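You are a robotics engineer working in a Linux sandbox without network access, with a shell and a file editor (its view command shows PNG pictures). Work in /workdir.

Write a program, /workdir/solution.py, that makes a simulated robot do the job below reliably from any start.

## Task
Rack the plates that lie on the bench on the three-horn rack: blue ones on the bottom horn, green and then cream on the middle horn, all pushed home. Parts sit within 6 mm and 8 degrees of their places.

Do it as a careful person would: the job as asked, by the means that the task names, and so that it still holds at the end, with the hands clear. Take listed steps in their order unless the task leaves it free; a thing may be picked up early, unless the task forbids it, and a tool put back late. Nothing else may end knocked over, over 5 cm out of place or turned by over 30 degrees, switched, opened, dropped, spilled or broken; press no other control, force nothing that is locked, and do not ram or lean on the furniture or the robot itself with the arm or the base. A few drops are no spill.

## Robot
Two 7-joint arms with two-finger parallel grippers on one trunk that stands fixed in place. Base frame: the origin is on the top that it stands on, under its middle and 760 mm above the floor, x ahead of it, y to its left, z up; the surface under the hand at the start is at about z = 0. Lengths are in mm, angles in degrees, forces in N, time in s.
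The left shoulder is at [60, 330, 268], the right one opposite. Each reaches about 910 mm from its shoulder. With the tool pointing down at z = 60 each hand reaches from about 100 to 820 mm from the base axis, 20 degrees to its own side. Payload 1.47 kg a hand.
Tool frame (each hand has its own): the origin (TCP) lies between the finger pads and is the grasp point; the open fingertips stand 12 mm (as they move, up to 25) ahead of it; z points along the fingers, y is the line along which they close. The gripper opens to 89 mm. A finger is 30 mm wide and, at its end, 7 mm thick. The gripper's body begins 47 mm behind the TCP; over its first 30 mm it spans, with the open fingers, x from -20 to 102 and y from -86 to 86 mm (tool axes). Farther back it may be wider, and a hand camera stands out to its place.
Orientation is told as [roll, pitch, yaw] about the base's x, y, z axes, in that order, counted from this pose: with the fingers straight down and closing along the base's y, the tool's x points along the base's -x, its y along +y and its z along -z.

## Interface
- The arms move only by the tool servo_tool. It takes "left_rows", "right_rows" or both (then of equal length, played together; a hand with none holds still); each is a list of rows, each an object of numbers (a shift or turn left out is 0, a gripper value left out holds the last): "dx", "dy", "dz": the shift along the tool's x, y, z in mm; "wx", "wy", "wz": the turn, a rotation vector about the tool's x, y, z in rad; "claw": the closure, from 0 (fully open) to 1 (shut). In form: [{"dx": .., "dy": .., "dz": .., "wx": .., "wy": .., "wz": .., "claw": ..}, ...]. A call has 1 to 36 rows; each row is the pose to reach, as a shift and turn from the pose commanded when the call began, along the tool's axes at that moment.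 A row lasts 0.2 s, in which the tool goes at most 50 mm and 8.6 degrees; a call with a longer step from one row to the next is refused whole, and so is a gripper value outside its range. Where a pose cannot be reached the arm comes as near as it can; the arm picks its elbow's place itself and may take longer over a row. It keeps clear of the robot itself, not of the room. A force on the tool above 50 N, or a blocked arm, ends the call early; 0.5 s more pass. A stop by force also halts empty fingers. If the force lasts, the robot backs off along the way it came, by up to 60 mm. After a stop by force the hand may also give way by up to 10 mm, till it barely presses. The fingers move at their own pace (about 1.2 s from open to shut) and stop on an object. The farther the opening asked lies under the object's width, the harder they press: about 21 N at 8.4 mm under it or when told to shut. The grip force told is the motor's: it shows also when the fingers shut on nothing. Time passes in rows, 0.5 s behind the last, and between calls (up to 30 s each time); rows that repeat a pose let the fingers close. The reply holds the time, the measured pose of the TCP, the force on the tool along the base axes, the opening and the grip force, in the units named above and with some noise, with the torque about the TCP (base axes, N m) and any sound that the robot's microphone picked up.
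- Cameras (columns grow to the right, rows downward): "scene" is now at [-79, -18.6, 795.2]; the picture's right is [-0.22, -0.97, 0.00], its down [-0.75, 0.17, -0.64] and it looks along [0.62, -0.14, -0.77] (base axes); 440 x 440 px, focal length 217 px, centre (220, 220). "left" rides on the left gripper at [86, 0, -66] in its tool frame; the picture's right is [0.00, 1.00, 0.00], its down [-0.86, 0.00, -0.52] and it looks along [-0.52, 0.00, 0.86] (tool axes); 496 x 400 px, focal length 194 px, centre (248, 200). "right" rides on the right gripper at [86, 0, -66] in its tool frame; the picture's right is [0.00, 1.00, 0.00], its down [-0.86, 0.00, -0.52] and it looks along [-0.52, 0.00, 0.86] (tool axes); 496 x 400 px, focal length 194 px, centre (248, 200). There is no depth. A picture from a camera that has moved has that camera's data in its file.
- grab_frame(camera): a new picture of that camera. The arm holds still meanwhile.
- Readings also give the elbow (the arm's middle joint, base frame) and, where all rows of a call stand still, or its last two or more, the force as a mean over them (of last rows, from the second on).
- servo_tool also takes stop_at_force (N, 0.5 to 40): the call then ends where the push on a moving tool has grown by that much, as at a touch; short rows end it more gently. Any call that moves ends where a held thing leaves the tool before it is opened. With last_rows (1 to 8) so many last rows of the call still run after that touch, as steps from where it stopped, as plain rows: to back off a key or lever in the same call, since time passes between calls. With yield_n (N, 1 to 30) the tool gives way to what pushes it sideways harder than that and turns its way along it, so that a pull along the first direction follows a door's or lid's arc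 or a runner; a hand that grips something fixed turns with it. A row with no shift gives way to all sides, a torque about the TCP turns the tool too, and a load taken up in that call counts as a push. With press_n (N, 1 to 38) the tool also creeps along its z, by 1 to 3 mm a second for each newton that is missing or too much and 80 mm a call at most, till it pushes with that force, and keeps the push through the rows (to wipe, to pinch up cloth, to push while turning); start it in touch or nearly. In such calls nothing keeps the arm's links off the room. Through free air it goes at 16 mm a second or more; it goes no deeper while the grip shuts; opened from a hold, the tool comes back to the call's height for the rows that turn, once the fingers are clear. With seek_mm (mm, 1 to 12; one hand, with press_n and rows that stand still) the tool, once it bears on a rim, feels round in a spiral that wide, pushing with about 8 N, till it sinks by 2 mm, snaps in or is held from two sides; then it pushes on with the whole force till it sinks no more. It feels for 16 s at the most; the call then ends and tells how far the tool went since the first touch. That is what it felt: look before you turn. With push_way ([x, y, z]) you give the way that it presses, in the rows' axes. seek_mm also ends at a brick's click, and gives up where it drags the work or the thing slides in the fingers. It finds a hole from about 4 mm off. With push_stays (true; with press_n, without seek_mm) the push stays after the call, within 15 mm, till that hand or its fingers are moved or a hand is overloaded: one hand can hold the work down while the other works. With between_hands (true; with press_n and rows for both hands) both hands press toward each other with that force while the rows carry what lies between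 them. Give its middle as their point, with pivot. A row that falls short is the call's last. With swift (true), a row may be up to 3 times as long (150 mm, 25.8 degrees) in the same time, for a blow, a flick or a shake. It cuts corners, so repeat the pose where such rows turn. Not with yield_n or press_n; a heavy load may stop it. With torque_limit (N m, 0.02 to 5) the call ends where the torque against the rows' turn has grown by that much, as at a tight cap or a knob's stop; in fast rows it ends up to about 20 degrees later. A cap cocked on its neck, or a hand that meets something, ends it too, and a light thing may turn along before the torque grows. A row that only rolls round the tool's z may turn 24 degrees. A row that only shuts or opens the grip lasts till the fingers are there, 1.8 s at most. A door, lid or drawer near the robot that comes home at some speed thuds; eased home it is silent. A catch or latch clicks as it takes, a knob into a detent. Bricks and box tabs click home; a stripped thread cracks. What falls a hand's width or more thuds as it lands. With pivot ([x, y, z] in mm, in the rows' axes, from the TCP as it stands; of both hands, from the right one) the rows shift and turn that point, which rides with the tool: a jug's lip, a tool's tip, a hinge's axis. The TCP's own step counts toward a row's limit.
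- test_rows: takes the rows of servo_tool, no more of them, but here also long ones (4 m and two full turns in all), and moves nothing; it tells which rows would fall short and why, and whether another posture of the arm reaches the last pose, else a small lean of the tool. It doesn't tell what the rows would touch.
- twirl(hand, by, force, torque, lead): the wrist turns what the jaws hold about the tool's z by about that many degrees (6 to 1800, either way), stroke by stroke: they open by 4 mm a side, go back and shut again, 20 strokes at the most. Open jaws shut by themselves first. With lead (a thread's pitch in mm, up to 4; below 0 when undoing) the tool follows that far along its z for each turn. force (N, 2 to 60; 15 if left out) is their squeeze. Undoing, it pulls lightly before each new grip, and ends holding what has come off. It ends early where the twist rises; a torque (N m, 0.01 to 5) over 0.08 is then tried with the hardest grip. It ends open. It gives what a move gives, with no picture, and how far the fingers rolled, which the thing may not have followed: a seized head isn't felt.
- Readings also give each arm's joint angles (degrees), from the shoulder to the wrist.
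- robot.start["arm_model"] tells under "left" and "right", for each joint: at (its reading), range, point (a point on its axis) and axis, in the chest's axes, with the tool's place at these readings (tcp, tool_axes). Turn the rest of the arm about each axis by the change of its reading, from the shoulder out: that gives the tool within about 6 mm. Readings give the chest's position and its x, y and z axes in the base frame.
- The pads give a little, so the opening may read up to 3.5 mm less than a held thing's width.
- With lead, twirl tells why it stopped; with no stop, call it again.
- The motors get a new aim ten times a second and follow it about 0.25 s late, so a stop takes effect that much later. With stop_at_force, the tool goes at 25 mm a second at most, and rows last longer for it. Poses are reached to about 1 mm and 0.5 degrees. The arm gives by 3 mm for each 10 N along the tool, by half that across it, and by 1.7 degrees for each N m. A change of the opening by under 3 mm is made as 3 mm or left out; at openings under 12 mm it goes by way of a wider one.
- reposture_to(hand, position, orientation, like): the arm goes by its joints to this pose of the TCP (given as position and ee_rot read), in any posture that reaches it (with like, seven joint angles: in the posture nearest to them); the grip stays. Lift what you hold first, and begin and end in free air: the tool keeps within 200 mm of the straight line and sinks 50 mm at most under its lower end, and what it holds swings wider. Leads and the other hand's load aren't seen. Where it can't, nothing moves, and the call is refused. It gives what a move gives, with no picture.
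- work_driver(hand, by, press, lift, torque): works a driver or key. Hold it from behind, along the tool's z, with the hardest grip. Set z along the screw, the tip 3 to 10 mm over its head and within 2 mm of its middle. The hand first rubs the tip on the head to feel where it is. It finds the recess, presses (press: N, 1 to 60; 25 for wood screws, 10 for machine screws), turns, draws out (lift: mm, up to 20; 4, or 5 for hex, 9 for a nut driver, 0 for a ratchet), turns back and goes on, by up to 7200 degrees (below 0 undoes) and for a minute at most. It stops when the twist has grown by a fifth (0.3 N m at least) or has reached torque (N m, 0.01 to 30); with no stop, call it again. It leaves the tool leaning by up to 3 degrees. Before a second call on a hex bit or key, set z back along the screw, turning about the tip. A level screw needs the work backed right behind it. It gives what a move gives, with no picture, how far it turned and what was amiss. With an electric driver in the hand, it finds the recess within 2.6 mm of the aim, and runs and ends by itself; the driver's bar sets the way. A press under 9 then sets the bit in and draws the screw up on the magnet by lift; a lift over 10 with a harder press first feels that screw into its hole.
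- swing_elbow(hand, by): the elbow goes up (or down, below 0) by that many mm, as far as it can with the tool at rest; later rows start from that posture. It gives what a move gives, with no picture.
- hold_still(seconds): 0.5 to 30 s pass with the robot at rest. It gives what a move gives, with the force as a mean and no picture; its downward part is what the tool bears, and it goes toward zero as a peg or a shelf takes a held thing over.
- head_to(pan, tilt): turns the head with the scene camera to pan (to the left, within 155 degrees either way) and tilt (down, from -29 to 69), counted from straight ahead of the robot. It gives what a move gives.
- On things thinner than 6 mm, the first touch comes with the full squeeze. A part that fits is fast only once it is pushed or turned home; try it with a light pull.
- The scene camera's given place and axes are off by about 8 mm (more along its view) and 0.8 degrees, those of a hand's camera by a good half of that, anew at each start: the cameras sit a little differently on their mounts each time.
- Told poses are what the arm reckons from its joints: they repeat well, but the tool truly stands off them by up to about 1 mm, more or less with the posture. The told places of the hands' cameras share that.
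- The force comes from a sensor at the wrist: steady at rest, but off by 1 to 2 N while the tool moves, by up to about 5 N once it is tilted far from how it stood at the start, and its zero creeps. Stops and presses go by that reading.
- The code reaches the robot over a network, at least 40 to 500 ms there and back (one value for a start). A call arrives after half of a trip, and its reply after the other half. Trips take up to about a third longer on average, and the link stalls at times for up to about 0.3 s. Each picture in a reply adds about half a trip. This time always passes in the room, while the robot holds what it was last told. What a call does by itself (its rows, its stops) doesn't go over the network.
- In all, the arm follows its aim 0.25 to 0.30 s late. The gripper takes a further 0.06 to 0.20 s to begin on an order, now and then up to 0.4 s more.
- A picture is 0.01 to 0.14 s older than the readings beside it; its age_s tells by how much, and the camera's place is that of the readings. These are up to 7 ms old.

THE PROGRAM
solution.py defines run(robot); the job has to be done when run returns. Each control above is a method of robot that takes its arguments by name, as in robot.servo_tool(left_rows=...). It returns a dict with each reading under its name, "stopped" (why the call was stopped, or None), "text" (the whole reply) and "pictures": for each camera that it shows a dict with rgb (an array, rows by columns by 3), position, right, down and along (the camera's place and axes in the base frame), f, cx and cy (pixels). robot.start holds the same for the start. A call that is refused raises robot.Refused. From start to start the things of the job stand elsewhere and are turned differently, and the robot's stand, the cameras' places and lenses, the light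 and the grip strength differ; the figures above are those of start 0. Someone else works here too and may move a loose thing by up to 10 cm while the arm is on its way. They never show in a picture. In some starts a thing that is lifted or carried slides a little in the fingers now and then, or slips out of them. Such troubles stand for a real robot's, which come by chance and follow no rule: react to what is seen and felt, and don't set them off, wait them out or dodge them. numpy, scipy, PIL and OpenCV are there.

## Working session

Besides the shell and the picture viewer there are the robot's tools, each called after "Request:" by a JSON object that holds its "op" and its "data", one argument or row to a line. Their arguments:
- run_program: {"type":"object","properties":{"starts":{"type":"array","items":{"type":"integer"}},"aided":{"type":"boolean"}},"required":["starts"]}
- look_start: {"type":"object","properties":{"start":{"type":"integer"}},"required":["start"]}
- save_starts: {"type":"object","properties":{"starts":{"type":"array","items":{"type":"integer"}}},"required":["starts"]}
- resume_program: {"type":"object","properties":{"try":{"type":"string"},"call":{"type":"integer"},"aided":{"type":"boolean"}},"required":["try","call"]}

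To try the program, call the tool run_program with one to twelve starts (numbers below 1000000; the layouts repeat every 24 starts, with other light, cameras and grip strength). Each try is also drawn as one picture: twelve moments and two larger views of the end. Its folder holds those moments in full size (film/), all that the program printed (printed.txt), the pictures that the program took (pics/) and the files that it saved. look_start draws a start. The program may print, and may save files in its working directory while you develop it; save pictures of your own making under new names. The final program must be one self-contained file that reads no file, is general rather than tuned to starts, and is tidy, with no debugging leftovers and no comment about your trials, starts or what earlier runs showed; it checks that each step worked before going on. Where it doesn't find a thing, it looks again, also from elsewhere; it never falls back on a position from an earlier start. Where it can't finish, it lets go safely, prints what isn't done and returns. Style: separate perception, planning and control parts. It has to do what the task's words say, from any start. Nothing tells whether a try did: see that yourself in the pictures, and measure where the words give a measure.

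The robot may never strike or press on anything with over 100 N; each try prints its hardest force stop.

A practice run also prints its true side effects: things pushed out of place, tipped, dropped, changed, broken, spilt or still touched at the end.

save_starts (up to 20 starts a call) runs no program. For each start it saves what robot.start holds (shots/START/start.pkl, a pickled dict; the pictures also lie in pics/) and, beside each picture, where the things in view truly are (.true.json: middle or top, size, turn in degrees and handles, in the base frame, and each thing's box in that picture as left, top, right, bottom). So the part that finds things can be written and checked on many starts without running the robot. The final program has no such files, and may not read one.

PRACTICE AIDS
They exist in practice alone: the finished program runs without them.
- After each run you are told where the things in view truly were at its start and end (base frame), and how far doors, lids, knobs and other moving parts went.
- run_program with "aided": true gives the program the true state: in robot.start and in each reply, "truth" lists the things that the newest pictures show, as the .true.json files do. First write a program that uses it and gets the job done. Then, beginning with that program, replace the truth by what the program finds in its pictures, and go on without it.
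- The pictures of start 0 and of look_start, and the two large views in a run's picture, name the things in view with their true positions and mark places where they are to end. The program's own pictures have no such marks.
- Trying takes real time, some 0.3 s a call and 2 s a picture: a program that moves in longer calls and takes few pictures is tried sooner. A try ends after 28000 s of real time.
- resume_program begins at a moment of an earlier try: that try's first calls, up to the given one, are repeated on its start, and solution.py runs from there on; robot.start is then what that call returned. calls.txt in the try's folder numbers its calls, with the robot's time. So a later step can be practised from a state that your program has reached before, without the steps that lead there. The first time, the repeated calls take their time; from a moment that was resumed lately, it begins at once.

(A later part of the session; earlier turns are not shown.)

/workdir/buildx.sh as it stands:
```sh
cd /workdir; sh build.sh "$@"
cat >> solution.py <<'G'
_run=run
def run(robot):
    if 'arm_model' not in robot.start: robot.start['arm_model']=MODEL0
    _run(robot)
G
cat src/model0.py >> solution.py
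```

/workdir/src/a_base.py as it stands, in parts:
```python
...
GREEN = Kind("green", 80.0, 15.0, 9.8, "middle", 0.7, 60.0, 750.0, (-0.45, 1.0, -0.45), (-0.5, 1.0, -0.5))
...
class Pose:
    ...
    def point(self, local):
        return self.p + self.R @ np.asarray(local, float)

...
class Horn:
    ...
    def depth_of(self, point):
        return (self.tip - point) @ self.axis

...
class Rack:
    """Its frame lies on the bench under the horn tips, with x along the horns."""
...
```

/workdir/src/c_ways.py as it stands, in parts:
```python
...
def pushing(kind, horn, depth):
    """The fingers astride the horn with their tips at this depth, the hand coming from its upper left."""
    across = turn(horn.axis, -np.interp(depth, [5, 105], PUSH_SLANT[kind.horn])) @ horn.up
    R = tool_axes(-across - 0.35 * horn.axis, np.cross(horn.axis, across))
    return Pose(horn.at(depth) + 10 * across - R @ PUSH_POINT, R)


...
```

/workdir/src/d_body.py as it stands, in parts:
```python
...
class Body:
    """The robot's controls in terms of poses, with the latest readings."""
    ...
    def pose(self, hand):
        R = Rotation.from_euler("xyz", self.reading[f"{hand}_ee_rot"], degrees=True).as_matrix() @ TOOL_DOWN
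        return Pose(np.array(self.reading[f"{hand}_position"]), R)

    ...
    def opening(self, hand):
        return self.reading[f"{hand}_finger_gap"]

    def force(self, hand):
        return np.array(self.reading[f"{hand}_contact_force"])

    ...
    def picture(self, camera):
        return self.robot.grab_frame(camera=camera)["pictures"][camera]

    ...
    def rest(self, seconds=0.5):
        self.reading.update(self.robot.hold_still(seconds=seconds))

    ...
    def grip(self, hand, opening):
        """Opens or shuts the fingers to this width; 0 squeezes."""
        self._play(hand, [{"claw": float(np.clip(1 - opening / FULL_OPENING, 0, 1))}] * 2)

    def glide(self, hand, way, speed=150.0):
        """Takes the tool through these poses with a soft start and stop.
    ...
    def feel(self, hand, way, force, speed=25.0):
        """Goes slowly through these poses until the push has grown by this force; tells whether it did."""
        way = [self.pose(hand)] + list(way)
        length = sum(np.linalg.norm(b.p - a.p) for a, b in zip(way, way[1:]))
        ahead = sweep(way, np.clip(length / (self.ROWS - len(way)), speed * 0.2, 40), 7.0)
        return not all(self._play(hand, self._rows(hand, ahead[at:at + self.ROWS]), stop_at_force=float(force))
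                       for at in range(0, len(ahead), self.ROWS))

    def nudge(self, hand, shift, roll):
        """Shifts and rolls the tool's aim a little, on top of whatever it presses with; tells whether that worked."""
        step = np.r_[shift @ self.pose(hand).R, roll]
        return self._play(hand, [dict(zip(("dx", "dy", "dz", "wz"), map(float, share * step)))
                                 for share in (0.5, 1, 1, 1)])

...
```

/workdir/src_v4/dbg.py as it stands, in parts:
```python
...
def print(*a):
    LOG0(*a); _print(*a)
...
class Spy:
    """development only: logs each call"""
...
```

```bash
cd /workdir && grep -m1 "@@ mounts" runs/044_start132/calls.log; cat > src/x_exp.py <<'E'
import pickle
def tipz(w): return 55*np.sqrt(1-(0.6448-(89-w)/110)**2)-30.04
def run(robot):
    r=Spy(robot); b=Body(r); rack=Rack((377.6,-599.6),0.59); horn=rack.horns['middle']; kind=GREEN
    b.rest(); idle=b.force('right'); rec=[]
    def state():
        p=b.pose('right'); return horn.depth_of(p.point([-15,0,tipz(b.opening('right'))])), np.degrees(p.R[:,1]@horn.axis)
    def show(tag):
        d,s=state(); return '%s%.2f/%+.2f/%.1f'%(tag,d,s,(b.force('right')-idle)@horn.axis)
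    def snap(tag):
        pic=b.picture('right'); p=b.pose('right'); rec.append(dict(tag=tag,pic=pic,state=state(),p=p.p,R=p.R,w=b.opening('right'))); pickle.dump(rec,open('rec.pkl','wb'))
    b.grip('right',86)
    b.feel('right',[pushing(kind,horn,5)],10); b.feel('right',[pushing(kind,horn,32)],17)
    for aim in range(38,132,9):
        out=[]
        for _ in range(25):
            d,s=state(); short=aim-d; load=(b.force('right')-idle)@horn.axis
            if short<2.1 and (abs(s)<0.08 or short<0.9): break
            step=0 if short<2.1 else min(2,max(.35,.5*(short-1.6))+.25*max(0,4.9-load))
            b.nudge('right',-step*horn.axis,0.6*np.radians(s)/.94 if abs(s)>0.08 else 0); out.append(show(''))
        out=['n%d'%len(out)]+out[-1:]
        snap('before')
        for share in (0.6,1,1):
            d,s=state(); w=b.opening('right'); ws=np.arange(58,89,.1)
            new=ws[np.argmin(abs((tipz(ws)-tipz(w))*0.33-share*(aim-d)))]
            if w-new<2: continue
            b.grip('right',new); out.append(show('w%.1f>%.1f '%(new,b.opening('right'))))
        snap('after')
        print(aim,' '.join(out))
        b.grip('right',86)
    b.glide('right',[pushing(kind,horn,5),pushing(kind,horn,-45)],120)
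E
sh buildx.sh x_exp
```

```text
@@ mounts [3.54, -2.33, -6.6, -0.14, 0.09, 0.16] [-1.32, -1.84, -4.3, 0.33, 0.29, -0.23]
```

Request:
{"op": "resume_program", "data": {
  "try": "044_start132",
  "call": 371
}}

```text
start 132: the program ran to its end; ended at 811 s after 169 calls; force stops 0; side effects: none; picture: runs/047_start132/film.png
truly, at the start (base frame, mm): two-kilo weight plate middle [468.0, -33.0, 10.0], turned 87.0 degrees; two-kilo weight plate middle [460.0, -510.0, 10.0], turned 92.0 degrees; two-kilo weight plate middle [464.0, -262.0, 10.0], turned 101.0 degrees; one-kilo weight plate middle [459.0, 181.0, 8.0], turned 101.0 degrees; one-kilo weight plate middle [665.0, 180.0, 8.0], turned 102.0 degrees; one-kilo weight plate middle [707.0, -180.0, 8.0], turned 88.0 degrees; one-kilo weight plate middle [682.0, -530.0, 8.0], turned 88.0 degrees; half-kilo weight plate middle [482.0, -698.0, 6.0], turned 94.0 degrees; half-kilo weight plate middle [694.0, -7.0, 6.0], turned 96.0 degrees; half-kilo weight plate middle [709.0, -361.0, 6.0], turned 91.0 degrees; half-kilo weight plate middle [658.0, -703.0, 6.0], turned 92.0 degrees; one-and-a-half-kilo weight plate middle [248.0, -600.0, 601.0], turned 95.0 degrees; one-and-a-half-kilo weight plate middle [230.0, -600.0, 600.0], turned 92.0 degrees; five-kilo weight plate middle [234.0, -600.0, 145.0], turned 92.0 degrees
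truly, at the end (base frame, mm): two-kilo weight plate middle [256.0, -600.0, 146.0], turned 84.0 degrees; two-kilo weight plate middle [296.0, -600.0, 148.0], turned 93.0 degrees; two-kilo weight plate middle [276.0, -600.0, 147.0], turned 91.0 degrees; one-kilo weight plate middle [243.0, -600.0, 385.0], turned 89.0 degrees; one-kilo weight plate middle [665.0, 180.0, 8.0], turned 102.0 degrees; one-kilo weight plate middle [707.0, -180.0, 8.0], turned 88.0 degrees; one-kilo weight plate middle [682.0, -530.0, 8.0], turned 88.0 degrees; half-kilo weight plate middle [482.0, -698.0, 6.0], turned 94.0 degrees; half-kilo weight plate middle [694.0, -7.0, 6.0], turned 96.0 degrees; half-kilo weight plate middle [709.0, -361.0, 6.0], turned 91.0 degrees; half-kilo weight plate middle [658.0, -703.0, 6.0], turned 92.0 degrees; one-and-a-half-kilo weight plate middle [248.0, -600.0, 601.0], turned 95.0 degrees; one-and-a-half-kilo weight plate middle [230.0, -600.0, 600.0], turned 92.0 degrees; five-kilo weight plate middle [234.0, -600.0, 145.0], turned 92.0 degrees
38 n10 37.08/+0.07/4.8 w82.4>84.0 37.32/+0.21/5.0 w78.1>80.0 37.28/-0.12/6.1 w73.1>74.5 37.59/+0.21/5.8
47 n6 45.72/+0.05/6.0 w80.6>82.8 45.78/-0.12/5.5 w71.2>72.4 46.58/+0.24/6.1 w67.6>68.8 46.39/+0.20/6.4
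56 n5 54.09/+0.07/6.2 w77.6>79.2 54.46/+0.20/6.2 w62.1>64.0 56.10/-0.09/6.9
65 n12 63.82/+0.01/4.8 w81.1>82.5 63.77/+0.01/5.3 w70.6>72.4 64.56/-0.05/6.0 w67.4>68.8 64.52/-0.15/6.6
74 n7 73.33/+0.10/6.4 w83.3>84.4 73.34/-0.11/5.6 w78.7>80.0 73.67/+0.27/5.9 w76.9>78.5 73.52/+0.23/7.0
83 n22 82.24/+0.12/4.5 w83.7>84.7 82.35/+0.22/5.0 w79.2>80.4 82.38/+0.20/5.2 w74.5>76.0 82.67/+0.26/5.8
92 n5 90.13/-0.01/6.4 w76.9>78.1 90.21/+0.03/7.3 w58.0>59.3 92.07/-0.18/6.4
101 n7 99.19/+0.07/6.4 w77.6>78.5 100.11/+0.25/7.1 w69.3>68.8 100.54/+0.26/0.5 w63.1>62.9 100.37/+0.21/1.5
110 n10 108.15/-0.04/6.0 w77.0>77.5 109.17/+0.40/4.7 w68.8>69.5 109.55/+0.25/4.4 w64.0>64.8 109.78/+0.59/4.5
119 n7 116.99/+0.02/5.8 w76.5>78.8 117.13/+0.01/6.9 w58.0>57.6 118.39/-0.01/0.6
128 n10 126.13/-0.03/6.1 w76.9>78.5 126.83/+0.13/6.4 w66.1>66.3 126.92/+0.14/0.9 w58.0>58.0 126.93/+0.22/1.7
```

```bash
cd /workdir && ls && cat build.sh && wc -l src/* && cat src/e_job.py
```

```text
ana.py
build.sh
buildx.sh
calls.log
carve.py
colstat.py
dev.py
e1.py
e2.py
e3.py
e4.py
e5.py
endpics.py
geo.py
kin.py
lib0.py
mont.py
moved.py
nud.py
pics
runs
shots
sol_037_dev.py
solution.py
src
src_v1
src_v2
src_v3
src_v4
start0
t1.py
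t10.py
t11.py
t12.py
t13.py
t14.py
t15.py
t16.py
t17.py
t18.py
t19.py
t2.py
t20.py
t21.py
t22.py
t23.py
t24.py
t25.py
t26.py
t27.py
t28.py
t29.py
t3.py
t30.py
t4.py
t5.py
t6.py
t7.py
t8.py
t9.py
tilt.py
cd /workdir; P="src/a_base.py src/b_sight.py src/b_rack.py src/c_plan.py src/c_ways.py src/d_body.py src/e_job.py"
python3 - $P <<'F'
import sys
open('solution.py','w').write('\n\n\n'.join(open(p).read().strip('\n') for p in sys.argv[1:])+'\n')
F
[ -n "$1" ] && { echo >> solution.py; cat src/dbg.py >> solution.py; for x in "$@"; do cat src/$x.py >> solution.py; done; }
python3 -c "import ast;ast.parse(open('solution.py').read())"
  260 src/a_base.py
  117 src/b_rack.py
  160 src/b_sight.py
  256 src/c_plan.py
  241 src/c_ways.py
  131 src/d_body.py
   31 src/dbg.py
  528 src/e_job.py
   12 src/expgeo.py
    1 src/model0.py
   33 src/x_aided.py
   28 src/x_ajob.py
   20 src/x_carve.py
   31 src/x_dev.py
   31 src/x_exp.py
   46 src/x_fault.py
    5 src/x_loc.py
    1 src/x_p.py
   35 src/x_prep.py
   17 src/x_tol.py
 1984 total
# ======================================================================================
# Control: looking round
# ======================================================================================


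class Scout:
    """Takes the cameras to where they see, and keeps their mounts and the rack's place."""

    HEIGHT_NOISE = 7.0      # a plate that seems to lie higher lies on another; one that seems lower is misread

    def __init__(self, body):
        self.body = body
        self.mounts = {camera: np.zeros(6) for camera in ("left", "right", "scene")}
        self.rack = None

    def view(self, camera, above_fingers=True):
        return View(self.body.picture(camera), self.mounts[camera], above_fingers and camera != "scene")

    def views_from(self, hand, poses):
        """Views from those of these poses that the hand can reach."""
        views = []
        for pose in poses:
            with suppress(OutOfReach):
                self.body.approach(hand, [[pose]])
                self.body.rest()
                views.append(self.view(hand))
        return views

    def park(self):
        """Takes both hands, open, to their lookouts over the bench."""
        for hand in OTHER:
            if not self.body.pose(hand).is_at(LOOKOUT[hand]):
                self.body.approach(hand, [[LOOKOUT[hand]]])
            if self.body.opening(hand) < 25:
                self.body.grip(hand, FULL_OPENING)

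    def set_rack(self, rack, spare=0.0):
        self.rack, self.body.room = rack, Room(rack, spare)

    def head_views(self, pan):
        views = []
        for tilt in (25, 55):
            self.body.turn_head(pan, tilt)
            views.append(self.view("scene"))
        return views

    def stand_aside(self):
        """Takes the arms out of the cameras' way. The right hand feels its way, or stays if the rack may be in it."""
        self.body.approach("left", [[LOOKOUT["left"]]])
        now = self.body.pose("right")
        if now.p[1] > LOOKOUT["right"].p[1] - 100:
            self.body.feel("right", [Pose(ASIDE, now.R)], 6)

    def rough_views(self):
        """Sets of views in which to seek the rack: by the head, and then by the left hand."""
        yield self.head_views(-60)
        self.stand_aside()
        yield from map(self.head_views, (-60, -85, -35))
        for pose in FAR_SIGHTINGS:
            yield from ([view] for view in self.views_from("left", [pose]))

    def locate_rack(self):
        rack = next(filter(None, map(find_rack, self.rough_views())), None)
        if rack is None:
            raise Setback("the rack is not to be seen")
        self.set_rack(rack, spare=12)

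    def calibrate_hands(self):
        for hand in OTHER:
            views = self.views_from(hand, CALIBRATION_POSES[hand] + [LOOKOUT[hand]])
            for leeway in (25.0, 3.0):
                self.mounts[hand][:] = calibrate(views, leeway)

    def measure_rack(self):
        views = []
        for sightings, reaches, spare in ((top_sightings, (20, 14, 9, 5, 3), 4), (horn_sightings, (6, 3, 2), 0)):
            new = self.views_from("right", sightings(self.rack))
            if not new:
                raise Setback("the right hand cannot look at the rack")
            views += new
            rack, agreement = fit_rack(views, self.rack, reaches, CALIBRATED_MOUNT)
            if agreement < 0.45:
                raise Setback("the rack does not show where it was thought to stand")
            self.set_rack(rack, spare)

    def prepare(self):
        self.locate_rack()
        self.park()
        self.calibrate_hands()
        self.measure_rack()

    def survey(self, thorough=False):
        """The plates on the bench, each as the nearest camera sees it."""
        self.park()
        views = [self.view(hand) for hand in OTHER]
        if thorough:
            for hand in OTHER:
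                views += self.views_from(hand, SEARCH_POSES[hand])
                self.park()
        seen = [(np.linalg.norm(plate.centre - view.eye().p), plate) for view in views for plate in find_plates(view)]
        plates = []
        for _, plate in sorted(seen, key=lambda item: item[0]):
            if not any(plate.is_near(known, 40) for known in plates):
                plates.append(plate)
        return plates

    def offset_of(self, plate, hand):
        """Looks from close by how far the plate lies from where it was thought to be, and whether it lies flat."""
        same = [seen for seen in find_plates(self.view(hand)) if seen.is_near(plate, 20)]
        if not same:
            raise Setback(f"the {plate.kind.name} plate is not where it was")
        seen = same[0]
        if seen.lift < -self.HEIGHT_NOISE:
            return np.zeros(3), False
        return np.r_[seen.xy - plate.xy, seen.lift if seen.lift > self.HEIGHT_NOISE else 0.0], True

    def plate_in_hand(self, kind):
        """Looks where the middle of the pinched plate is, in the right tool's frame."""
        self.body.rest()
        tool = self.body.pose("right")
        centre = find_held_plate(self.view("right", above_fingers=False), kind, tool.point(pinched_middle(kind)),
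                                 tool.R[:, 1])
        if centre is None:
            raise Setback("the plate does not show between the fingers")
        return (centre - tool.p) @ tool.R

    def sees_home(self, kind):
        """Looks whether the outermost plate on its horn, which is of this kind, sits at its place."""
        horn = self.rack.horns[kind.horn]
        for pose in stack_sightings(kind, horn):
            for view in self.views_from("right", [pose]):
                depth = find_stack_face(view, kind, horn)
                if depth is not None:
                    return depth > horn.seat - 2.5
        return False


# ======================================================================================
# Control: handling one plate
# ======================================================================================


@dataclass
class Hold:
    """What a hand holds, and the poses through which it has come with it."""
    kind: Kind
    by_ring: bool
    trail: list

    @property
    def width(self):
        return ring_width(self.kind) if self.by_ring else self.kind.thickness


class Hands:
    """The steps that take a plate from the bench to its place, and back if they fail."""

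    PAD_GIVE = 0.6          # of the fingertips on a plate that bears

    def __init__(self, body, scout):
        self.body, self.scout = body, scout
        self.holds = {}
        self.engaged = set()        # hands whose fingers are at a plate
        self.presented = []         # the left hand's last trail to the handover
        self.aims = {kind.horn: Aim() for kind in KINDS}

    # ---- holding and carrying

    def holding(self, hand):
        hold = self.holds.get(hand)
        if hold and not -4.5 < self.body.opening(hand) - hold.width < 3.0:
            del self.holds[hand]
        return self.holds.get(hand)

    def check_hold(self, hand):
        if not self.holding(hand):
            raise Setback(f"the {hand} hand does not hold the plate")

    def seize(self, hand, kind, by_ring, pose, speed):
        """Slides the open fingers to this pose and shuts them on the plate."""
        self.engaged.add(hand)
        if self.body.feel(hand, [pose], 5.5, speed):
            raise Setback(f"a finger of the {hand} hand met something")
        self.body.grip(hand, 0)
        self.holds[hand] = Hold(kind, by_ring, [pose])
        self.check_hold(hand)

    def withdraw(self, hand, distance=80.0):
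        """Lets go of what is between the fingers and backs them out."""
        body = self.body
        if body.opening(hand) > 3 and body.squeezing(hand):
            body.grip(hand, body.opening(hand) + 18)
        self.holds.pop(hand, None)
        clear = body.pose(hand).back(distance)
        if not any(body.glide(hand, [clear], 80) for _ in range(3)):
            raise Setback(f"the {hand} hand does not come free")
        self.engaged.discard(hand)

    def move(self, hand, pose, speed):
        """Takes the held plate to this pose, and goes on if it only slides in the fingers."""
        body = self.body
        for _ in range(3):
            arrived = body.glide(hand, [pose], speed)
            if not arrived:
                body.rest(1.0)
            self.check_hold(hand)
            if arrived and np.linalg.norm(body.pose(hand).p - pose.p) < 20:
                return
        raise Setback(f"the {hand} hand does not get the plate where it is to go")

    def carry(self, hand, way, speed):
        for pose in way:
            self.move(hand, pose, speed)
            self.holds[hand].trail.append(pose)

    def carry_back(self, hand):
        """Takes the held plate back along its trail, all but the last stretch; returns where it was gripped."""
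        trail = self.holds[hand].trail
        while len(trail) > 1:
            self.move(hand, trail[-1], 100)
            trail.pop()
        return trail[0]

    def lower(self, hand, grip):
        """Lowers a plate held by its ring until it rests; tells whether that may be on the bench.

        It rests early where it has slid down in the fingers."""
        self.body.feel(hand, [grip], self.holds[hand].kind.weight + 14, 20)
        return self.body.pose(hand).p[2] < grip.p[2] + 17

    # ---- from the bench

    def check_reach(self, hand, plate):
        if np.linalg.norm(plate.xy - self.body.arms[hand].shoulder[:2]) > plate.kind.reach:
            raise OutOfReach("the plate is too far to be lifted")

    def lift(self, hand, plate, grip, lifted):
        """From over the plate: looks where just it lies, grips its ring and lifts it."""
        self.body.grip(hand, ring_opening(plate.kind))
        offset, flat = self.scout.offset_of(plate, hand)
        if not flat:
            raise Setback(f"the {plate.kind.name} plate does not lie flat")
        self.body.glide(hand, [grip.moved(offset + 32 * Z)])
        self.seize(hand, plate.kind, True, grip.moved(offset), 15)
        self.carry(hand, [lifted.moved(offset)], 80)

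    def nearest(self, plate):
        return min(OTHER, key=lambda hand: np.linalg.norm(self.body.arms[hand].shoulder[:2] - plate.xy))

    def drag(self, plate, others, swerve):
        """Draws the plate a little way by its hole, at most swerve degrees off the handiest way."""
        body, hand = self.body, self.nearest(plate)
        body.grip(hand, 0)
        _, hook, drawn, _ = body.approach(hand, [
            dragging_way(plate, others, body.room, body.arms[hand].shoulder, self.scout.rack, swerve, lean, flip)
            for lean in (5, 15, 25, 35) for flip in (1, -1)])
        offset, _ = self.scout.offset_of(plate, hand)
        body.glide(hand, [hook.moved(offset + 42 * Z)])
        self.engaged.add(hand)
        if body.feel(hand, [hook.moved(offset)], 5.5, 15):
            offset[2] = body.pose(hand).p[2] - hook.p[2]
        body.feel(hand, [drawn.moved(offset)], plate.kind.weight + 15, 15)
        self.withdraw(hand, 70)

    def ferry(self, plate, others):
        """Carries the plate to where the left hand can lift it, or first makes room there."""
        body, hand = self.body, self.nearest(plate)
        self.check_reach(hand, plate)
        track = ferrying_track(plate, others, body.room, np.array([arm.shoulder for arm in body.arms.values()]))
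        landed = Plate(plate.kind, track[-1])
        blocker = next((other for other in others if landed.gap_to(other) < 3), None)
        if blocker:
            self.drag(blocker, [landed, plate, *(other for other in others if other is not blocker)], swerve=180)
            return
        _, _, grip, lifted, *carried, down, _ = body.approach(hand, [
            ferrying_way(plate.kind, track, bearing, flip, body.arms[hand].shoulder, self.scout.rack)
            for bearing in free_bearings(plate, others, body.room) for flip in (1, -1)])
        self.lift(hand, plate, grip, lifted)
        self.carry(hand, carried, 150)
        if not self.lower(hand, down):
            raise Setback("the plate came down on something")
        self.withdraw(hand, 90)

    def bring_nearer(self, plate, others):
        try:
            self.ferry(plate, others)
        except OutOfReach:
            self.drag(plate, others, swerve=75)

    def present(self, plate, others):
        """The left hand lifts the plate and stands it upright."""
        body = self.body
        self.check_reach("left", plate)
        _, grip, lifted, flat, upright, _ = body.approach("left", [
            lifting_way(plate, bearing, flip)
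            for bearing in free_bearings(plate, others, body.room) for flip in (1, -1)])
        self.lift("left", plate, grip, lifted)
        self.carry("left", [flat], 150)
        self.carry("left", [upright], 120)
        self.presented = self.holds["left"].trail

    # ---- to the horn

    def hang(self, kind, horn):
        """The right hand pinches the presented plate, takes it over and hangs it on the horn."""
        body = self.body
        body.grip("right", 50)
        _, take, *carried = body.approach("right", [hanging_way(kind, horn)], hand_margin=-10)[:5]
        self.check_hold("left")
        body.glide("right", [take.back(80)])
        self.seize("right", kind, False, take, 25)
        self.withdraw("left", 90)
        self.carry("right", carried, 130)
        self.thread(kind, horn)
        self.withdraw("right")
        body.glide("right", [body.pose("right").moved(70 * horn.axis)], 100)

    def thread(self, kind, horn):
        """Threads the pinched plate on the horn; where it catches on the tip, it tries again a little aside."""
        body, aim, R = self.body, self.aims[kind.horn], pinch(kind, horn.tip, horn.axis).R

        def with_middle_at(depth):
            return Pose(horn.at(depth) + offset @ [horn.left, horn.up] - R @ held, R)

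        offset, held = aim.best(), self.scout.plate_in_hand(kind)
        for _ in range(24):
            self.move("right", with_middle_at(-kind.thickness / 2 - 12), 50)
            held = self.scout.plate_in_hand(kind)
            self.move("right", with_middle_at(-kind.thickness / 2 - 6), 30)
            body.feel("right", [with_middle_at(threading_depth(horn))], 10, 12)
            self.check_hold("right")
            depth = horn.depth_of(body.pose("right").point(held))
            aim.learn(offset, passed=depth > 0)
            if depth > kind.thickness / 2 + 6:
                return
            self.move("right", with_middle_at(-kind.thickness / 2 - 6), 30)
            offset = aim.best()
        raise Setback("the plate does not go on the horn")

    def push(self, kind, horn, depth, slack, limit):
        """Pushes the plate's face to this depth, at the last in small steps that also set it square.

        It ends early where the plate bears within slack of that, or jams with the limit's force before. Returns the
        depth reached and the greatest load."""
        body = self.body
        if abs(body.opening("right") - PUSH_OPENING) > 3:
            body.grip("right", PUSH_OPENING)
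        body.room.solids.append(horn.load(15, horn.seat, kind.radius))
        before, astride, _ = body.approach("right", [pushing_way(kind, horn)], hand_margin=-np.inf)
        body.glide("right", [before])
        body.rest()
        idle, most = body.force("right"), 0.0
        body.feel("right", [astride], 10)
        body.feel("right", [pushing(kind, horn, depth - slack - 2)], 0.7 * kind.weight + 10)
        for _ in range(80):
            reached = horn.depth_of(body.pose("right").point(PUSH_POINT))
            short, load = depth - reached, (body.force("right") - idle) @ horn.axis
            most = max(most, load)
            if short < 0 or load > (0.7 * kind.weight + 8 if short < slack else limit):
                break
            step = min(2.0, max(0.35, 0.5 * short) + 0.25 * max(0.0, 0.5 * kind.weight - load))
            if not body.nudge("right", -step * horn.axis, squaring_roll(body.pose("right"), horn)):
                most = max(most, limit)
                break
        body.glide("right", [astride, before], 120)
        return reached, most

    def push_home(self, kind, horn):
        """Pushes the plate along the horn; tells whether it came home.

        The first plate on a horn goes on until it bears, which tells where the others belong."""
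        home = horn.seat - kind.thickness - kind.play
        aim, slack, tolerance = (home + 9, 14.0, 12.0) if horn.bare else (home, 1.5, 1.5)
        greatest = 0.0
        for limit in (0.7 * kind.weight + 14, 38, 38):
            reached, load = persist(lambda: self.push(kind, horn, aim, slack, limit))
            greatest = max(greatest, load)
            if reached > aim - tolerance:
                break
        if greatest < 0.25 * kind.weight:
            raise Setback("the plate is not on the horn")
        arrived = reached > aim - tolerance
        horn.seat = home if arrived and not horn.bare else reached - self.PAD_GIVE
        horn.bare = False
        self.scout.set_rack(self.scout.rack)
        return arrived

    # ---- back to the bench

    def hand_back(self):
        """The right hand brings its plate back to the handover, where the left takes it by its ring again."""
        kind = self.holds["right"].kind
        if not self.holding("left"):
            if "left" in self.engaged:
                self.withdraw("left", 60)
            self.body.grip("left", ring_opening(kind))
            self.move("right", self.carry_back("right"), 100)
            held = pinched_middle(kind)
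            with suppress(Setback):
                held = self.scout.plate_in_hand(kind)
            grip = self.presented[-1].moved(self.body.pose("right").point(held) - HANDOVER)
            self.body.glide("left", [grip.back(60)], 80)
            self.seize("left", kind, True, grip, 25)
            self.holds["left"].trail = self.presented
        self.withdraw("right", 110)

    def clear(self):
        """Lays down what the hands hold where it was taken from, and backs the fingers out."""
        self.body.rest(1.0)
        if self.holding("right") and not self.holds["right"].by_ring:
            self.hand_back()
        for hand in ("right", "left"):
            if self.holding(hand):
                self.lower(hand, self.carry_back(hand))
            if hand in self.engaged:
                self.withdraw(hand)

    def let_go(self):
        """Lowers whatever is still held until something bears it, and opens the hand."""
        for hand in OTHER:
            if self.holding(hand):
                now = self.body.pose(hand)
                self.body.feel(hand, [now.moved(-now.p[2] * Z)], self.holds[hand].kind.weight + 6)
                self.withdraw(hand)


# ======================================================================================
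# The job
# ======================================================================================


class Job:
    """Racks the plates kind by kind, and keeps count."""

    ROUNDS = 70             # of looking and moving a plate
    TRIES = 4               # at a plate that lies in one place

    def __init__(self, robot):
        self.body = Body(robot)
        self.scout = Scout(self.body)
        self.hands = Hands(self.body, self.scout)
        self.plates, self.tried, self.faults = [], [], []
        self.racked, self.total = dict.fromkeys(KINDS, 0), dict.fromkeys(KINDS, 0)

    def lying(self, kind):
        return [plate for plate in self.plates if plate.kind is kind]

    def survey(self, thorough=False):
        self.plates = persist(lambda: self.scout.survey(thorough))
        for kind in KINDS:
            self.total[kind] = max(self.total[kind], self.racked[kind] + len(self.lying(kind)))

    def tries_at(self, plate):
        return sum(plate.is_near(tried, 25) for tried in self.tried)

    def next_plate(self, kind):
        """The handiest plate of this kind that is still worth a try, or None."""
        self.survey()
        if not self.lying(kind):
            self.survey(thorough=True)
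        shoulder = self.body.arms["left"].shoulder[:2]
        return min((plate for plate in self.lying(kind) if self.tries_at(plate) < self.TRIES), default=None,
                   key=lambda plate: (self.tries_at(plate) // 2, np.linalg.norm(plate.xy - shoulder)))

    def advance(self, plate):
        """Racks the plate, or first draws it free or brings it nearer if the left hand cannot lift it where it lies."""
        kind, horn = plate.kind, self.scout.rack.horns[plate.kind.horn]
        others = [other for other in self.plates if other is not plate]
        overlaps = any(plate.gap_to(other) < -10 for other in others)
        if self.tries_at(plate) == (0 if overlaps else 2):
            self.hands.drag(plate, others, swerve=180)
            self.tried.append(plate)
            return
        try:
            self.hands.present(plate, others)
        except OutOfReach:
            self.hands.bring_nearer(plate, others)
            return
        self.hands.hang(kind, horn)
        if not self.hands.push_home(kind, horn):
            self.faults.append(f"a {kind.name} plate is on its horn but not home")
        self.racked[kind] += 1

    def inspect(self, kind):
        """Looks whether the plates of this kind have stayed home, and pushes them once more if not."""
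        horn = self.scout.rack.horns[kind.horn]
        if not self.scout.sees_home(kind):
            with suppress(Setback):
                self.hands.push(kind, horn, horn.seat, 1.5, 38)
            self.scout.set_rack(self.scout.rack)
            if not self.scout.sees_home(kind):
                self.faults.append(f"the {kind.name} plates are not seen to be home")

    def work(self):
        persist(self.scout.prepare)
        rounds = iter(range(self.ROUNDS))
        for kind in KINDS:
            if any(self.lying(earlier) for earlier in KINDS[:KINDS.index(kind)] if earlier.horn == kind.horn):
                raise Setback(f"the {kind.name} plates have to wait for those that go on before them")
            for _, plate in zip(rounds, iter(lambda: self.next_plate(kind), None)):
                try:
                    self.advance(plate)
                except Setback as setback:
                    print(f"Starting over: {setback}.")
                    self.tried.append(plate)
                    persist(self.hands.clear)
            if self.racked[kind]:
                persist(lambda: self.inspect(kind))

    def finish(self):
        """Leaves the hands empty and clear, and tells what is done and what is not."""
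        for step in (self.hands.clear, self.hands.let_go, self.scout.park):
            with suppress(Setback):
                step()
        self.faults += [f"{self.total[kind] - self.racked[kind]} of the {kind.name} plates not racked"
                        for kind in KINDS if self.racked[kind] < self.total[kind]]
        self.faults += [f"no {kind.name} plate was racked" for kind in KINDS if not self.total[kind]]
        counts = ", ".join(f"{self.racked[kind]} {kind.name}" for kind in KINDS)
        print(f"Racked {counts}." + "".join(f"\nNot done: {fault}." for fault in self.faults))


def run(robot):
    job = Job(robot)
    try:
        job.work()
    except (Setback, robot.Refused, ValueError) as trouble:
        job.faults.append(str(trouble))
    job.finish()
```

```bash
cd /workdir && cat src/a_base.py src/d_body.py
```

```text
"""Rack the weight plates: blue on the bottom horn, green and then cream on the middle horn.

A plate that lies flat is lifted with one finger in its hole and one on its rim. The left hand
stands it upright, the right hand takes it over by its faces, threads it on the horn and pushes
it home with a finger on either side of the horn. Lengths are in mm, forces in N.
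"""
from contextlib import suppress
from copy import copy
from dataclasses import dataclass

import cv2
import numpy as np
from scipy.ndimage import gaussian_filter, gaussian_filter1d, map_coordinates
from scipy.optimize import least_squares
from scipy.spatial.transform import Rotation

# ======================================================================================
# The parts and small geometry helpers
# ======================================================================================


@dataclass(frozen=True)
class Kind:
    """One size of plate."""
    name: str
    radius: float
    thickness: float
    weight: float
    horn: str
    play: float         # left behind it on the horn, so that the hand does not squeeze the stack
    pinch: float        # how far from its middle the faces are pinched
    reach: float        # how far from its shoulder an arm can lift it
    tint: tuple         # weights of red, green and blue that set it off from the bench
    hue: tuple          # and those that set it off from a light wall, too


BLUE = Kind("blue", 95.0, 19.0, 19.6, "bottom", 1.3, 74.0, 590.0, (-0.9, 0.0, 1.0), (-0.9, 0.0, 1.0))
GREEN = Kind("green", 80.0, 15.0, 9.8, "middle", 0.7, 60.0, 750.0, (-0.45, 1.0, -0.45), (-0.5, 1.0, -0.5))
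CREAM = Kind("cream", 67.5, 12.5, 4.9, "middle", 0.55, 54.0, 750.0, (0.6, 0.2, -0.5), (0.4, 0.6, -1.0))
KINDS = (BLUE, GREEN, CREAM)        # in racking order

HOLE_RADIUS = 25.5
RIM_EDGE = 4.3                      # radius of the rim's round edges
PAD_IN_HOLE = 20.9                  # from the hole's middle to a finger pad that lies against its wall
FULL_OPENING = 89.0
CAMERA = np.array([86.0, 0.0, -66.0])      # in the tool frame

X, Y, Z = np.eye(3)
TOOL_DOWN = np.diag([-1.0, 1.0, -1.0])


def unit(v):
    v = np.asarray(v, float)
    return v / np.linalg.norm(v, axis=-1, keepdims=True)


def turn(axis, degrees):
    return Rotation.from_rotvec(unit(axis) * np.radians(degrees)).as_matrix()


def level(degrees):
    """The level unit vector with this bearing."""
    return turn(Z, degrees) @ X


def bearing_of(v):
    return np.degrees(np.arctan2(v[1], v[0]))


def tool_axes(z, y):
    """Tool orientation with the fingers along z, closing along y."""
    z = unit(z)
    y = unit(y - z * (y @ z))
    return np.column_stack([np.cross(y, z), y, z])


def fingertip(opening):
    """How far the fingertips stand ahead of the TCP."""
    return float(np.interp(opening, [0, 20, 40, 62, 75, 89], [25.0, 25.0, 23.8, 20.6, 17.2, 12.0]))


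@dataclass(frozen=True)
class Pose:
    p: np.ndarray
    R: np.ndarray

    def moved(self, shift):
        return Pose(self.p + shift, self.R)

    def back(self, distance):
        return self.moved(-distance * self.R[:, 2])

    def point(self, local):
        return self.p + self.R @ np.asarray(local, float)

    def towards(self, other, share):
        twist = Rotation.from_matrix(self.R.T @ other.R).as_rotvec()
        return Pose(self.p + share * (other.p - self.p), self.R @ Rotation.from_rotvec(share * twist).as_matrix())

    def angle_to(self, other):
        return np.degrees(Rotation.from_matrix(self.R.T @ other.R).magnitude())

    def is_at(self, other):
        return np.linalg.norm(self.p - other.p) < 10 and self.angle_to(other) < 5


def sweep(way, step, angle):
    """The poses along a chain of poses, without its first, at most step and angle apart."""
    poses = []
    for a, b in zip(way, way[1:]):
        count = max(1, int(np.ceil(max(np.linalg.norm(b.p - a.p) / step, a.angle_to(b) / angle))))
        poses += [a.towards(b, (k + 1) / count) for k in range(count)]
    return poses


@dataclass(frozen=True)
class Disc:
    """A cylinder with round edges: a plate, a stack of plates or a horn."""
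    centre: np.ndarray
    axis: np.ndarray
    radius: float
    length: float
    edge: float = RIM_EDGE

    def distance(self, points):
        along = (points - self.centre) @ self.axis
        across = np.linalg.norm(points - self.centre - along[..., None] * self.axis, axis=-1) - self.radius
        along = np.abs(along) - self.length / 2
        return np.hypot(np.maximum(along, 0), np.maximum(across, 0)) + np.minimum(np.maximum(along, across), 0)

    def outline(self, eye, count=90):
        """Points and outward normals along its silhouette, as seen from there."""
        offset = eye - self.centre
        toward = unit(offset - (offset @ self.axis) * self.axis + 1e-6 * np.cross(self.axis, [1, 2, 3]))
        beside = np.cross(self.axis, toward)
        inner, half = self.radius - self.edge, self.length / 2 - self.edge
        angles = np.linspace(0, 2 * np.pi, count, endpoint=False)[:, None]
        radial = np.cos(angles) * toward + np.sin(angles) * beside
        points, normals = [], []
        for face in (self.axis, -self.axis):
            core = self.centre + inner * radial + half * face
            up, out = (core - eye) @ face, np.einsum("na,na->n", core - eye, radial)
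            spread = np.arccos(-np.minimum(1, self.edge / np.hypot(up, out)))
            for slope in (np.arctan2(up, out) + spread, np.arctan2(up, out) - spread):
                keep = (np.cos(slope) >= 0) & (np.sin(slope) >= 0)
                normals.append((np.cos(slope)[:, None] * radial + np.sin(slope)[:, None] * face)[keep])
                points.append(core[keep] + self.edge * normals[-1])
        if offset @ toward > self.radius:
            cosine = self.radius / (offset @ toward)
            along = np.linspace(-half, half, int(count * half / (np.pi * self.radius)) + 2)[:, None]
            for side in (1, -1):
                normal = cosine * toward + side * np.sqrt(1 - cosine ** 2) * beside
                normals.append(np.tile(normal, (len(along), 1)))
                points.append(self.centre + self.radius * normal + along * self.axis)
        return np.vstack(points), np.vstack(normals)


@dataclass(frozen=True)
class Box:
    frame: Pose
    low: np.ndarray
    high: np.ndarray

    def distance(self, points):
        local = (points - self.frame.p) @ self.frame.R
        out = np.maximum(self.low - local, local - self.high)
        return np.linalg.norm(np.maximum(out, 0), axis=-1) + np.minimum(out.max(axis=-1), 0)


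@dataclass(eq=False)
class Plate:
    """A plate that lies on the bench; xy is its middle, lift how much higher it seems to lie."""
    kind: Kind
    xy: np.ndarray
    lift: float = 0.0

    @property
    def centre(self):
        return np.array([*self.xy, self.kind.thickness / 2 + self.lift])

    @property
    def disc(self):
        return Disc(self.centre, Z, self.kind.radius, self.kind.thickness)

    def is_near(self, other, distance):
        return self.kind is other.kind and np.linalg.norm(self.xy - other.xy) < distance

    def gap_to(self, other):
        return np.linalg.norm(self.xy - other.xy) - self.kind.radius - other.kind.radius


@dataclass
class Horn:
    tip: np.ndarray
    axis: np.ndarray        # from the post to the tip
    seat: float             # how far behind the tip the next plate's back comes to rest
    bare: bool = True       # no plate has been racked on it yet

    RADIUS = 23.8
    LENGTH = 175.0          # from the tip to the post
    SAG = 2.0               # of a hanging plate's middle

    def at(self, depth):
        return self.tip - depth * self.axis

    def depth_of(self, point):
        return (self.tip - point) @ self.axis

    @property
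    def disc(self):
        return Disc(self.at(self.LENGTH / 2), self.axis, self.RADIUS, self.LENGTH, edge=6.0)

    def load(self, start, end, radius):
        """Plates that hang between these depths."""
        return Disc(self.at((start + end) / 2) - self.SAG * Z, self.axis, radius, end - start)

    @property
    def left(self):
        return unit(np.cross(Z, self.axis))

    @property
    def up(self):
        return np.cross(self.axis, self.left)


class Rack:
    """Its frame lies on the bench under the horn tips, with x along the horns."""

    TIP_HEIGHT = {"bottom": 154.4, "middle": 394.3, "top": 610.0}
    SEAT = {"bottom": 132.0, "middle": 158.0, "top": 121.0}
    LOAD = {"bottom": (95.0, 115.0), "middle": (80.0, 40.0), "top": (88.0, 88.0)}     # radii before and behind that
    RISE = 3.0
    POST_TOP = np.array([-207.0, 0.0, 765.0])
    POST_WIDTH = 74.0

    def __init__(self, xy, yaw=0.0):
        self.frame, self.yaw = Pose(np.array([*xy, 0.0]), turn(Z, yaw)), yaw
        axis = self.frame.R @ turn(Y, -self.RISE) @ X
        self.horns = {name: Horn(self.frame.point([0, 0, z]), axis, self.SEAT[name])
                      for name, z in self.TIP_HEIGHT.items()}


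class Setback(Exception):
    """A step did not work out."""


class OutOfReach(Setback):
    """An arm has no way to do a step."""


def persist(step, tries=3):
    for remaining in reversed(range(tries)):
        try:
            return step()
        except Setback as setback:
            if not remaining:
                raise
            print(f"Trying again: {setback}.")


# ======================================================================================
# Control: the robot's motions
# ======================================================================================

OTHER = {"left": "right", "right": "left"}


class Body:
    """The robot's controls in terms of poses, with the latest readings."""

    ROWS = 36
    HOP = 50.0              # most degrees that a joint turns in one change of posture

    def __init__(self, robot):
        self.robot, self.reading = robot, dict(robot.start)
        self.arms = {hand: Arm(robot.start, hand) for hand in OTHER}
        self.room = Room()
        self.rng = np.random.default_rng(0)

    def pose(self, hand):
        R = Rotation.from_euler("xyz", self.reading[f"{hand}_ee_rot"], degrees=True).as_matrix() @ TOOL_DOWN
        return Pose(np.array(self.reading[f"{hand}_position"]), R)

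    def joints(self, hand):
        return np.array(self.reading[f"{hand}_joint angles"])

    def opening(self, hand):
        return self.reading[f"{hand}_finger_gap"]

    def force(self, hand):
        return np.array(self.reading[f"{hand}_contact_force"])

    def squeezing(self, hand):
        return self.reading[f"{hand}_grip_force"] > 4

    def picture(self, camera):
        return self.robot.grab_frame(camera=camera)["pictures"][camera]

    def turn_head(self, pan, tilt):
        self.reading.update(self.robot.head_to(pan=pan, tilt=tilt))

    def rest(self, seconds=0.5):
        self.reading.update(self.robot.hold_still(seconds=seconds))

    def _play(self, hand, rows, **options):
        """Plays the rows; tells whether they ran to their end."""
        try:
            self.reading.update(self.robot.servo_tool(**{f"{hand}_rows": rows}, **options))
        except self.robot.Refused as refusal:
            raise Setback(f"a move of the {hand} hand was refused ({refusal})") from refusal
        return not self.reading["stopped"]

    def _rows(self, hand, poses):
        now = self.pose(hand)
        return [dict(zip(("dx", "dy", "dz", "wx", "wy", "wz"),
                         map(float, [*(pose.p - now.p) @ now.R, *Rotation.from_matrix(now.R.T @ pose.R).as_rotvec()])))
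                for pose in poses]

    def grip(self, hand, opening):
        """Opens or shuts the fingers to this width; 0 squeezes."""
        self._play(hand, [{"claw": float(np.clip(1 - opening / FULL_OPENING, 0, 1))}] * 2)

    def glide(self, hand, way, speed=150.0):
        """Takes the tool through these poses with a soft start and stop.

        Tells whether it got there, which it does not where a thing comes away from the fingers."""
        step = speed * 0.2
        ahead = sweep([self.pose(hand)] + list(way), step / 4, min(8.0, step / 5) / 4)
        while ahead:
            most = 4 * (self.ROWS - 6)
            count = int(np.ceil(len(ahead) / np.ceil(len(ahead) / most)))
            part, ahead = ahead[:count], ahead[count:]
            picks, at = [], 0
            while at < count:
                at += min(4, len(picks) + 1, max(1, int(np.sqrt(2 * (count - at)))), count - at)
                picks.append(part[at - 1])
            if not self._play(hand, self._rows(hand, picks)):
                if "left the tool" in self.reading["stopped"]:
                    return False
                raise Setback(f"the {hand} hand ran into something")
        return True

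    def feel(self, hand, way, force, speed=25.0):
        """Goes slowly through these poses until the push has grown by this force; tells whether it did."""
        way = [self.pose(hand)] + list(way)
        length = sum(np.linalg.norm(b.p - a.p) for a, b in zip(way, way[1:]))
        ahead = sweep(way, np.clip(length / (self.ROWS - len(way)), speed * 0.2, 40), 7.0)
        return not all(self._play(hand, self._rows(hand, ahead[at:at + self.ROWS]), stop_at_force=float(force))
                       for at in range(0, len(ahead), self.ROWS))

    def nudge(self, hand, shift, roll):
        """Shifts and rolls the tool's aim a little, on top of whatever it presses with; tells whether that worked."""
        step = np.r_[shift @ self.pose(hand).R, roll]
        return self._play(hand, [dict(zip(("dx", "dy", "dz", "wz"), map(float, share * step)))
                                 for share in (0.5, 1, 1, 1)])

    def _hop(self, hand, q):
        pose = self.arms[hand].pose(q)
        angles = Rotation.from_matrix(pose.R @ TOOL_DOWN).as_euler("xyz", degrees=True)
        self.reading.update(self.robot.reposture_to(hand=hand, position=pose.p.tolist(),
                                                    orientation=angles.tolist(), like=q.tolist()))

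    def _repose(self, hand, path):
        """Takes the arm through these postures by its joints, as far as it keeps to them."""
        for a, b in zip(path, path[1:]):
            for q in np.linspace(a, b, int(np.ceil(np.abs(b - a).max() / self.HOP)) + 1)[1:]:
                before = self.joints(hand)
                try:
                    self._hop(hand, q)
                    if self.reading["stopped"]:
                        self._hop(hand, before)
                        raise Setback(f"something blocks the {hand} arm")
                except self.robot.Refused:
                    return
                planned, reached = self.arms[hand].balls(np.array([q, self.joints(hand)]), Arm.hand_balls(0))[0]
                if np.linalg.norm(planned - reached, axis=1).max() > 25:
                    return

    def approach(self, hand, ways, hand_margin=10.0):
        """Brings the empty hand to the start of the handiest of these ways, in a posture that can follow it."""
        for attempt in range(5):
            planner = Planner(self.arms[hand], self.room, self.arms[OTHER[hand]], self.joints(OTHER[hand]),
                              self.opening(hand), self.rng, hand_margin)
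            choice = planner.choose(ways, self.joints(hand), whim=10.0 * attempt)
            if choice is None:
                break
            way, path = choice
            self._repose(hand, path)
            if self.pose(hand).is_at(way[0]) and np.isfinite(planner.rate(self.joints(hand)[None], way, slack=7)[0]):
                return way
        raise OutOfReach(f"the {hand} arm has no free way")
```

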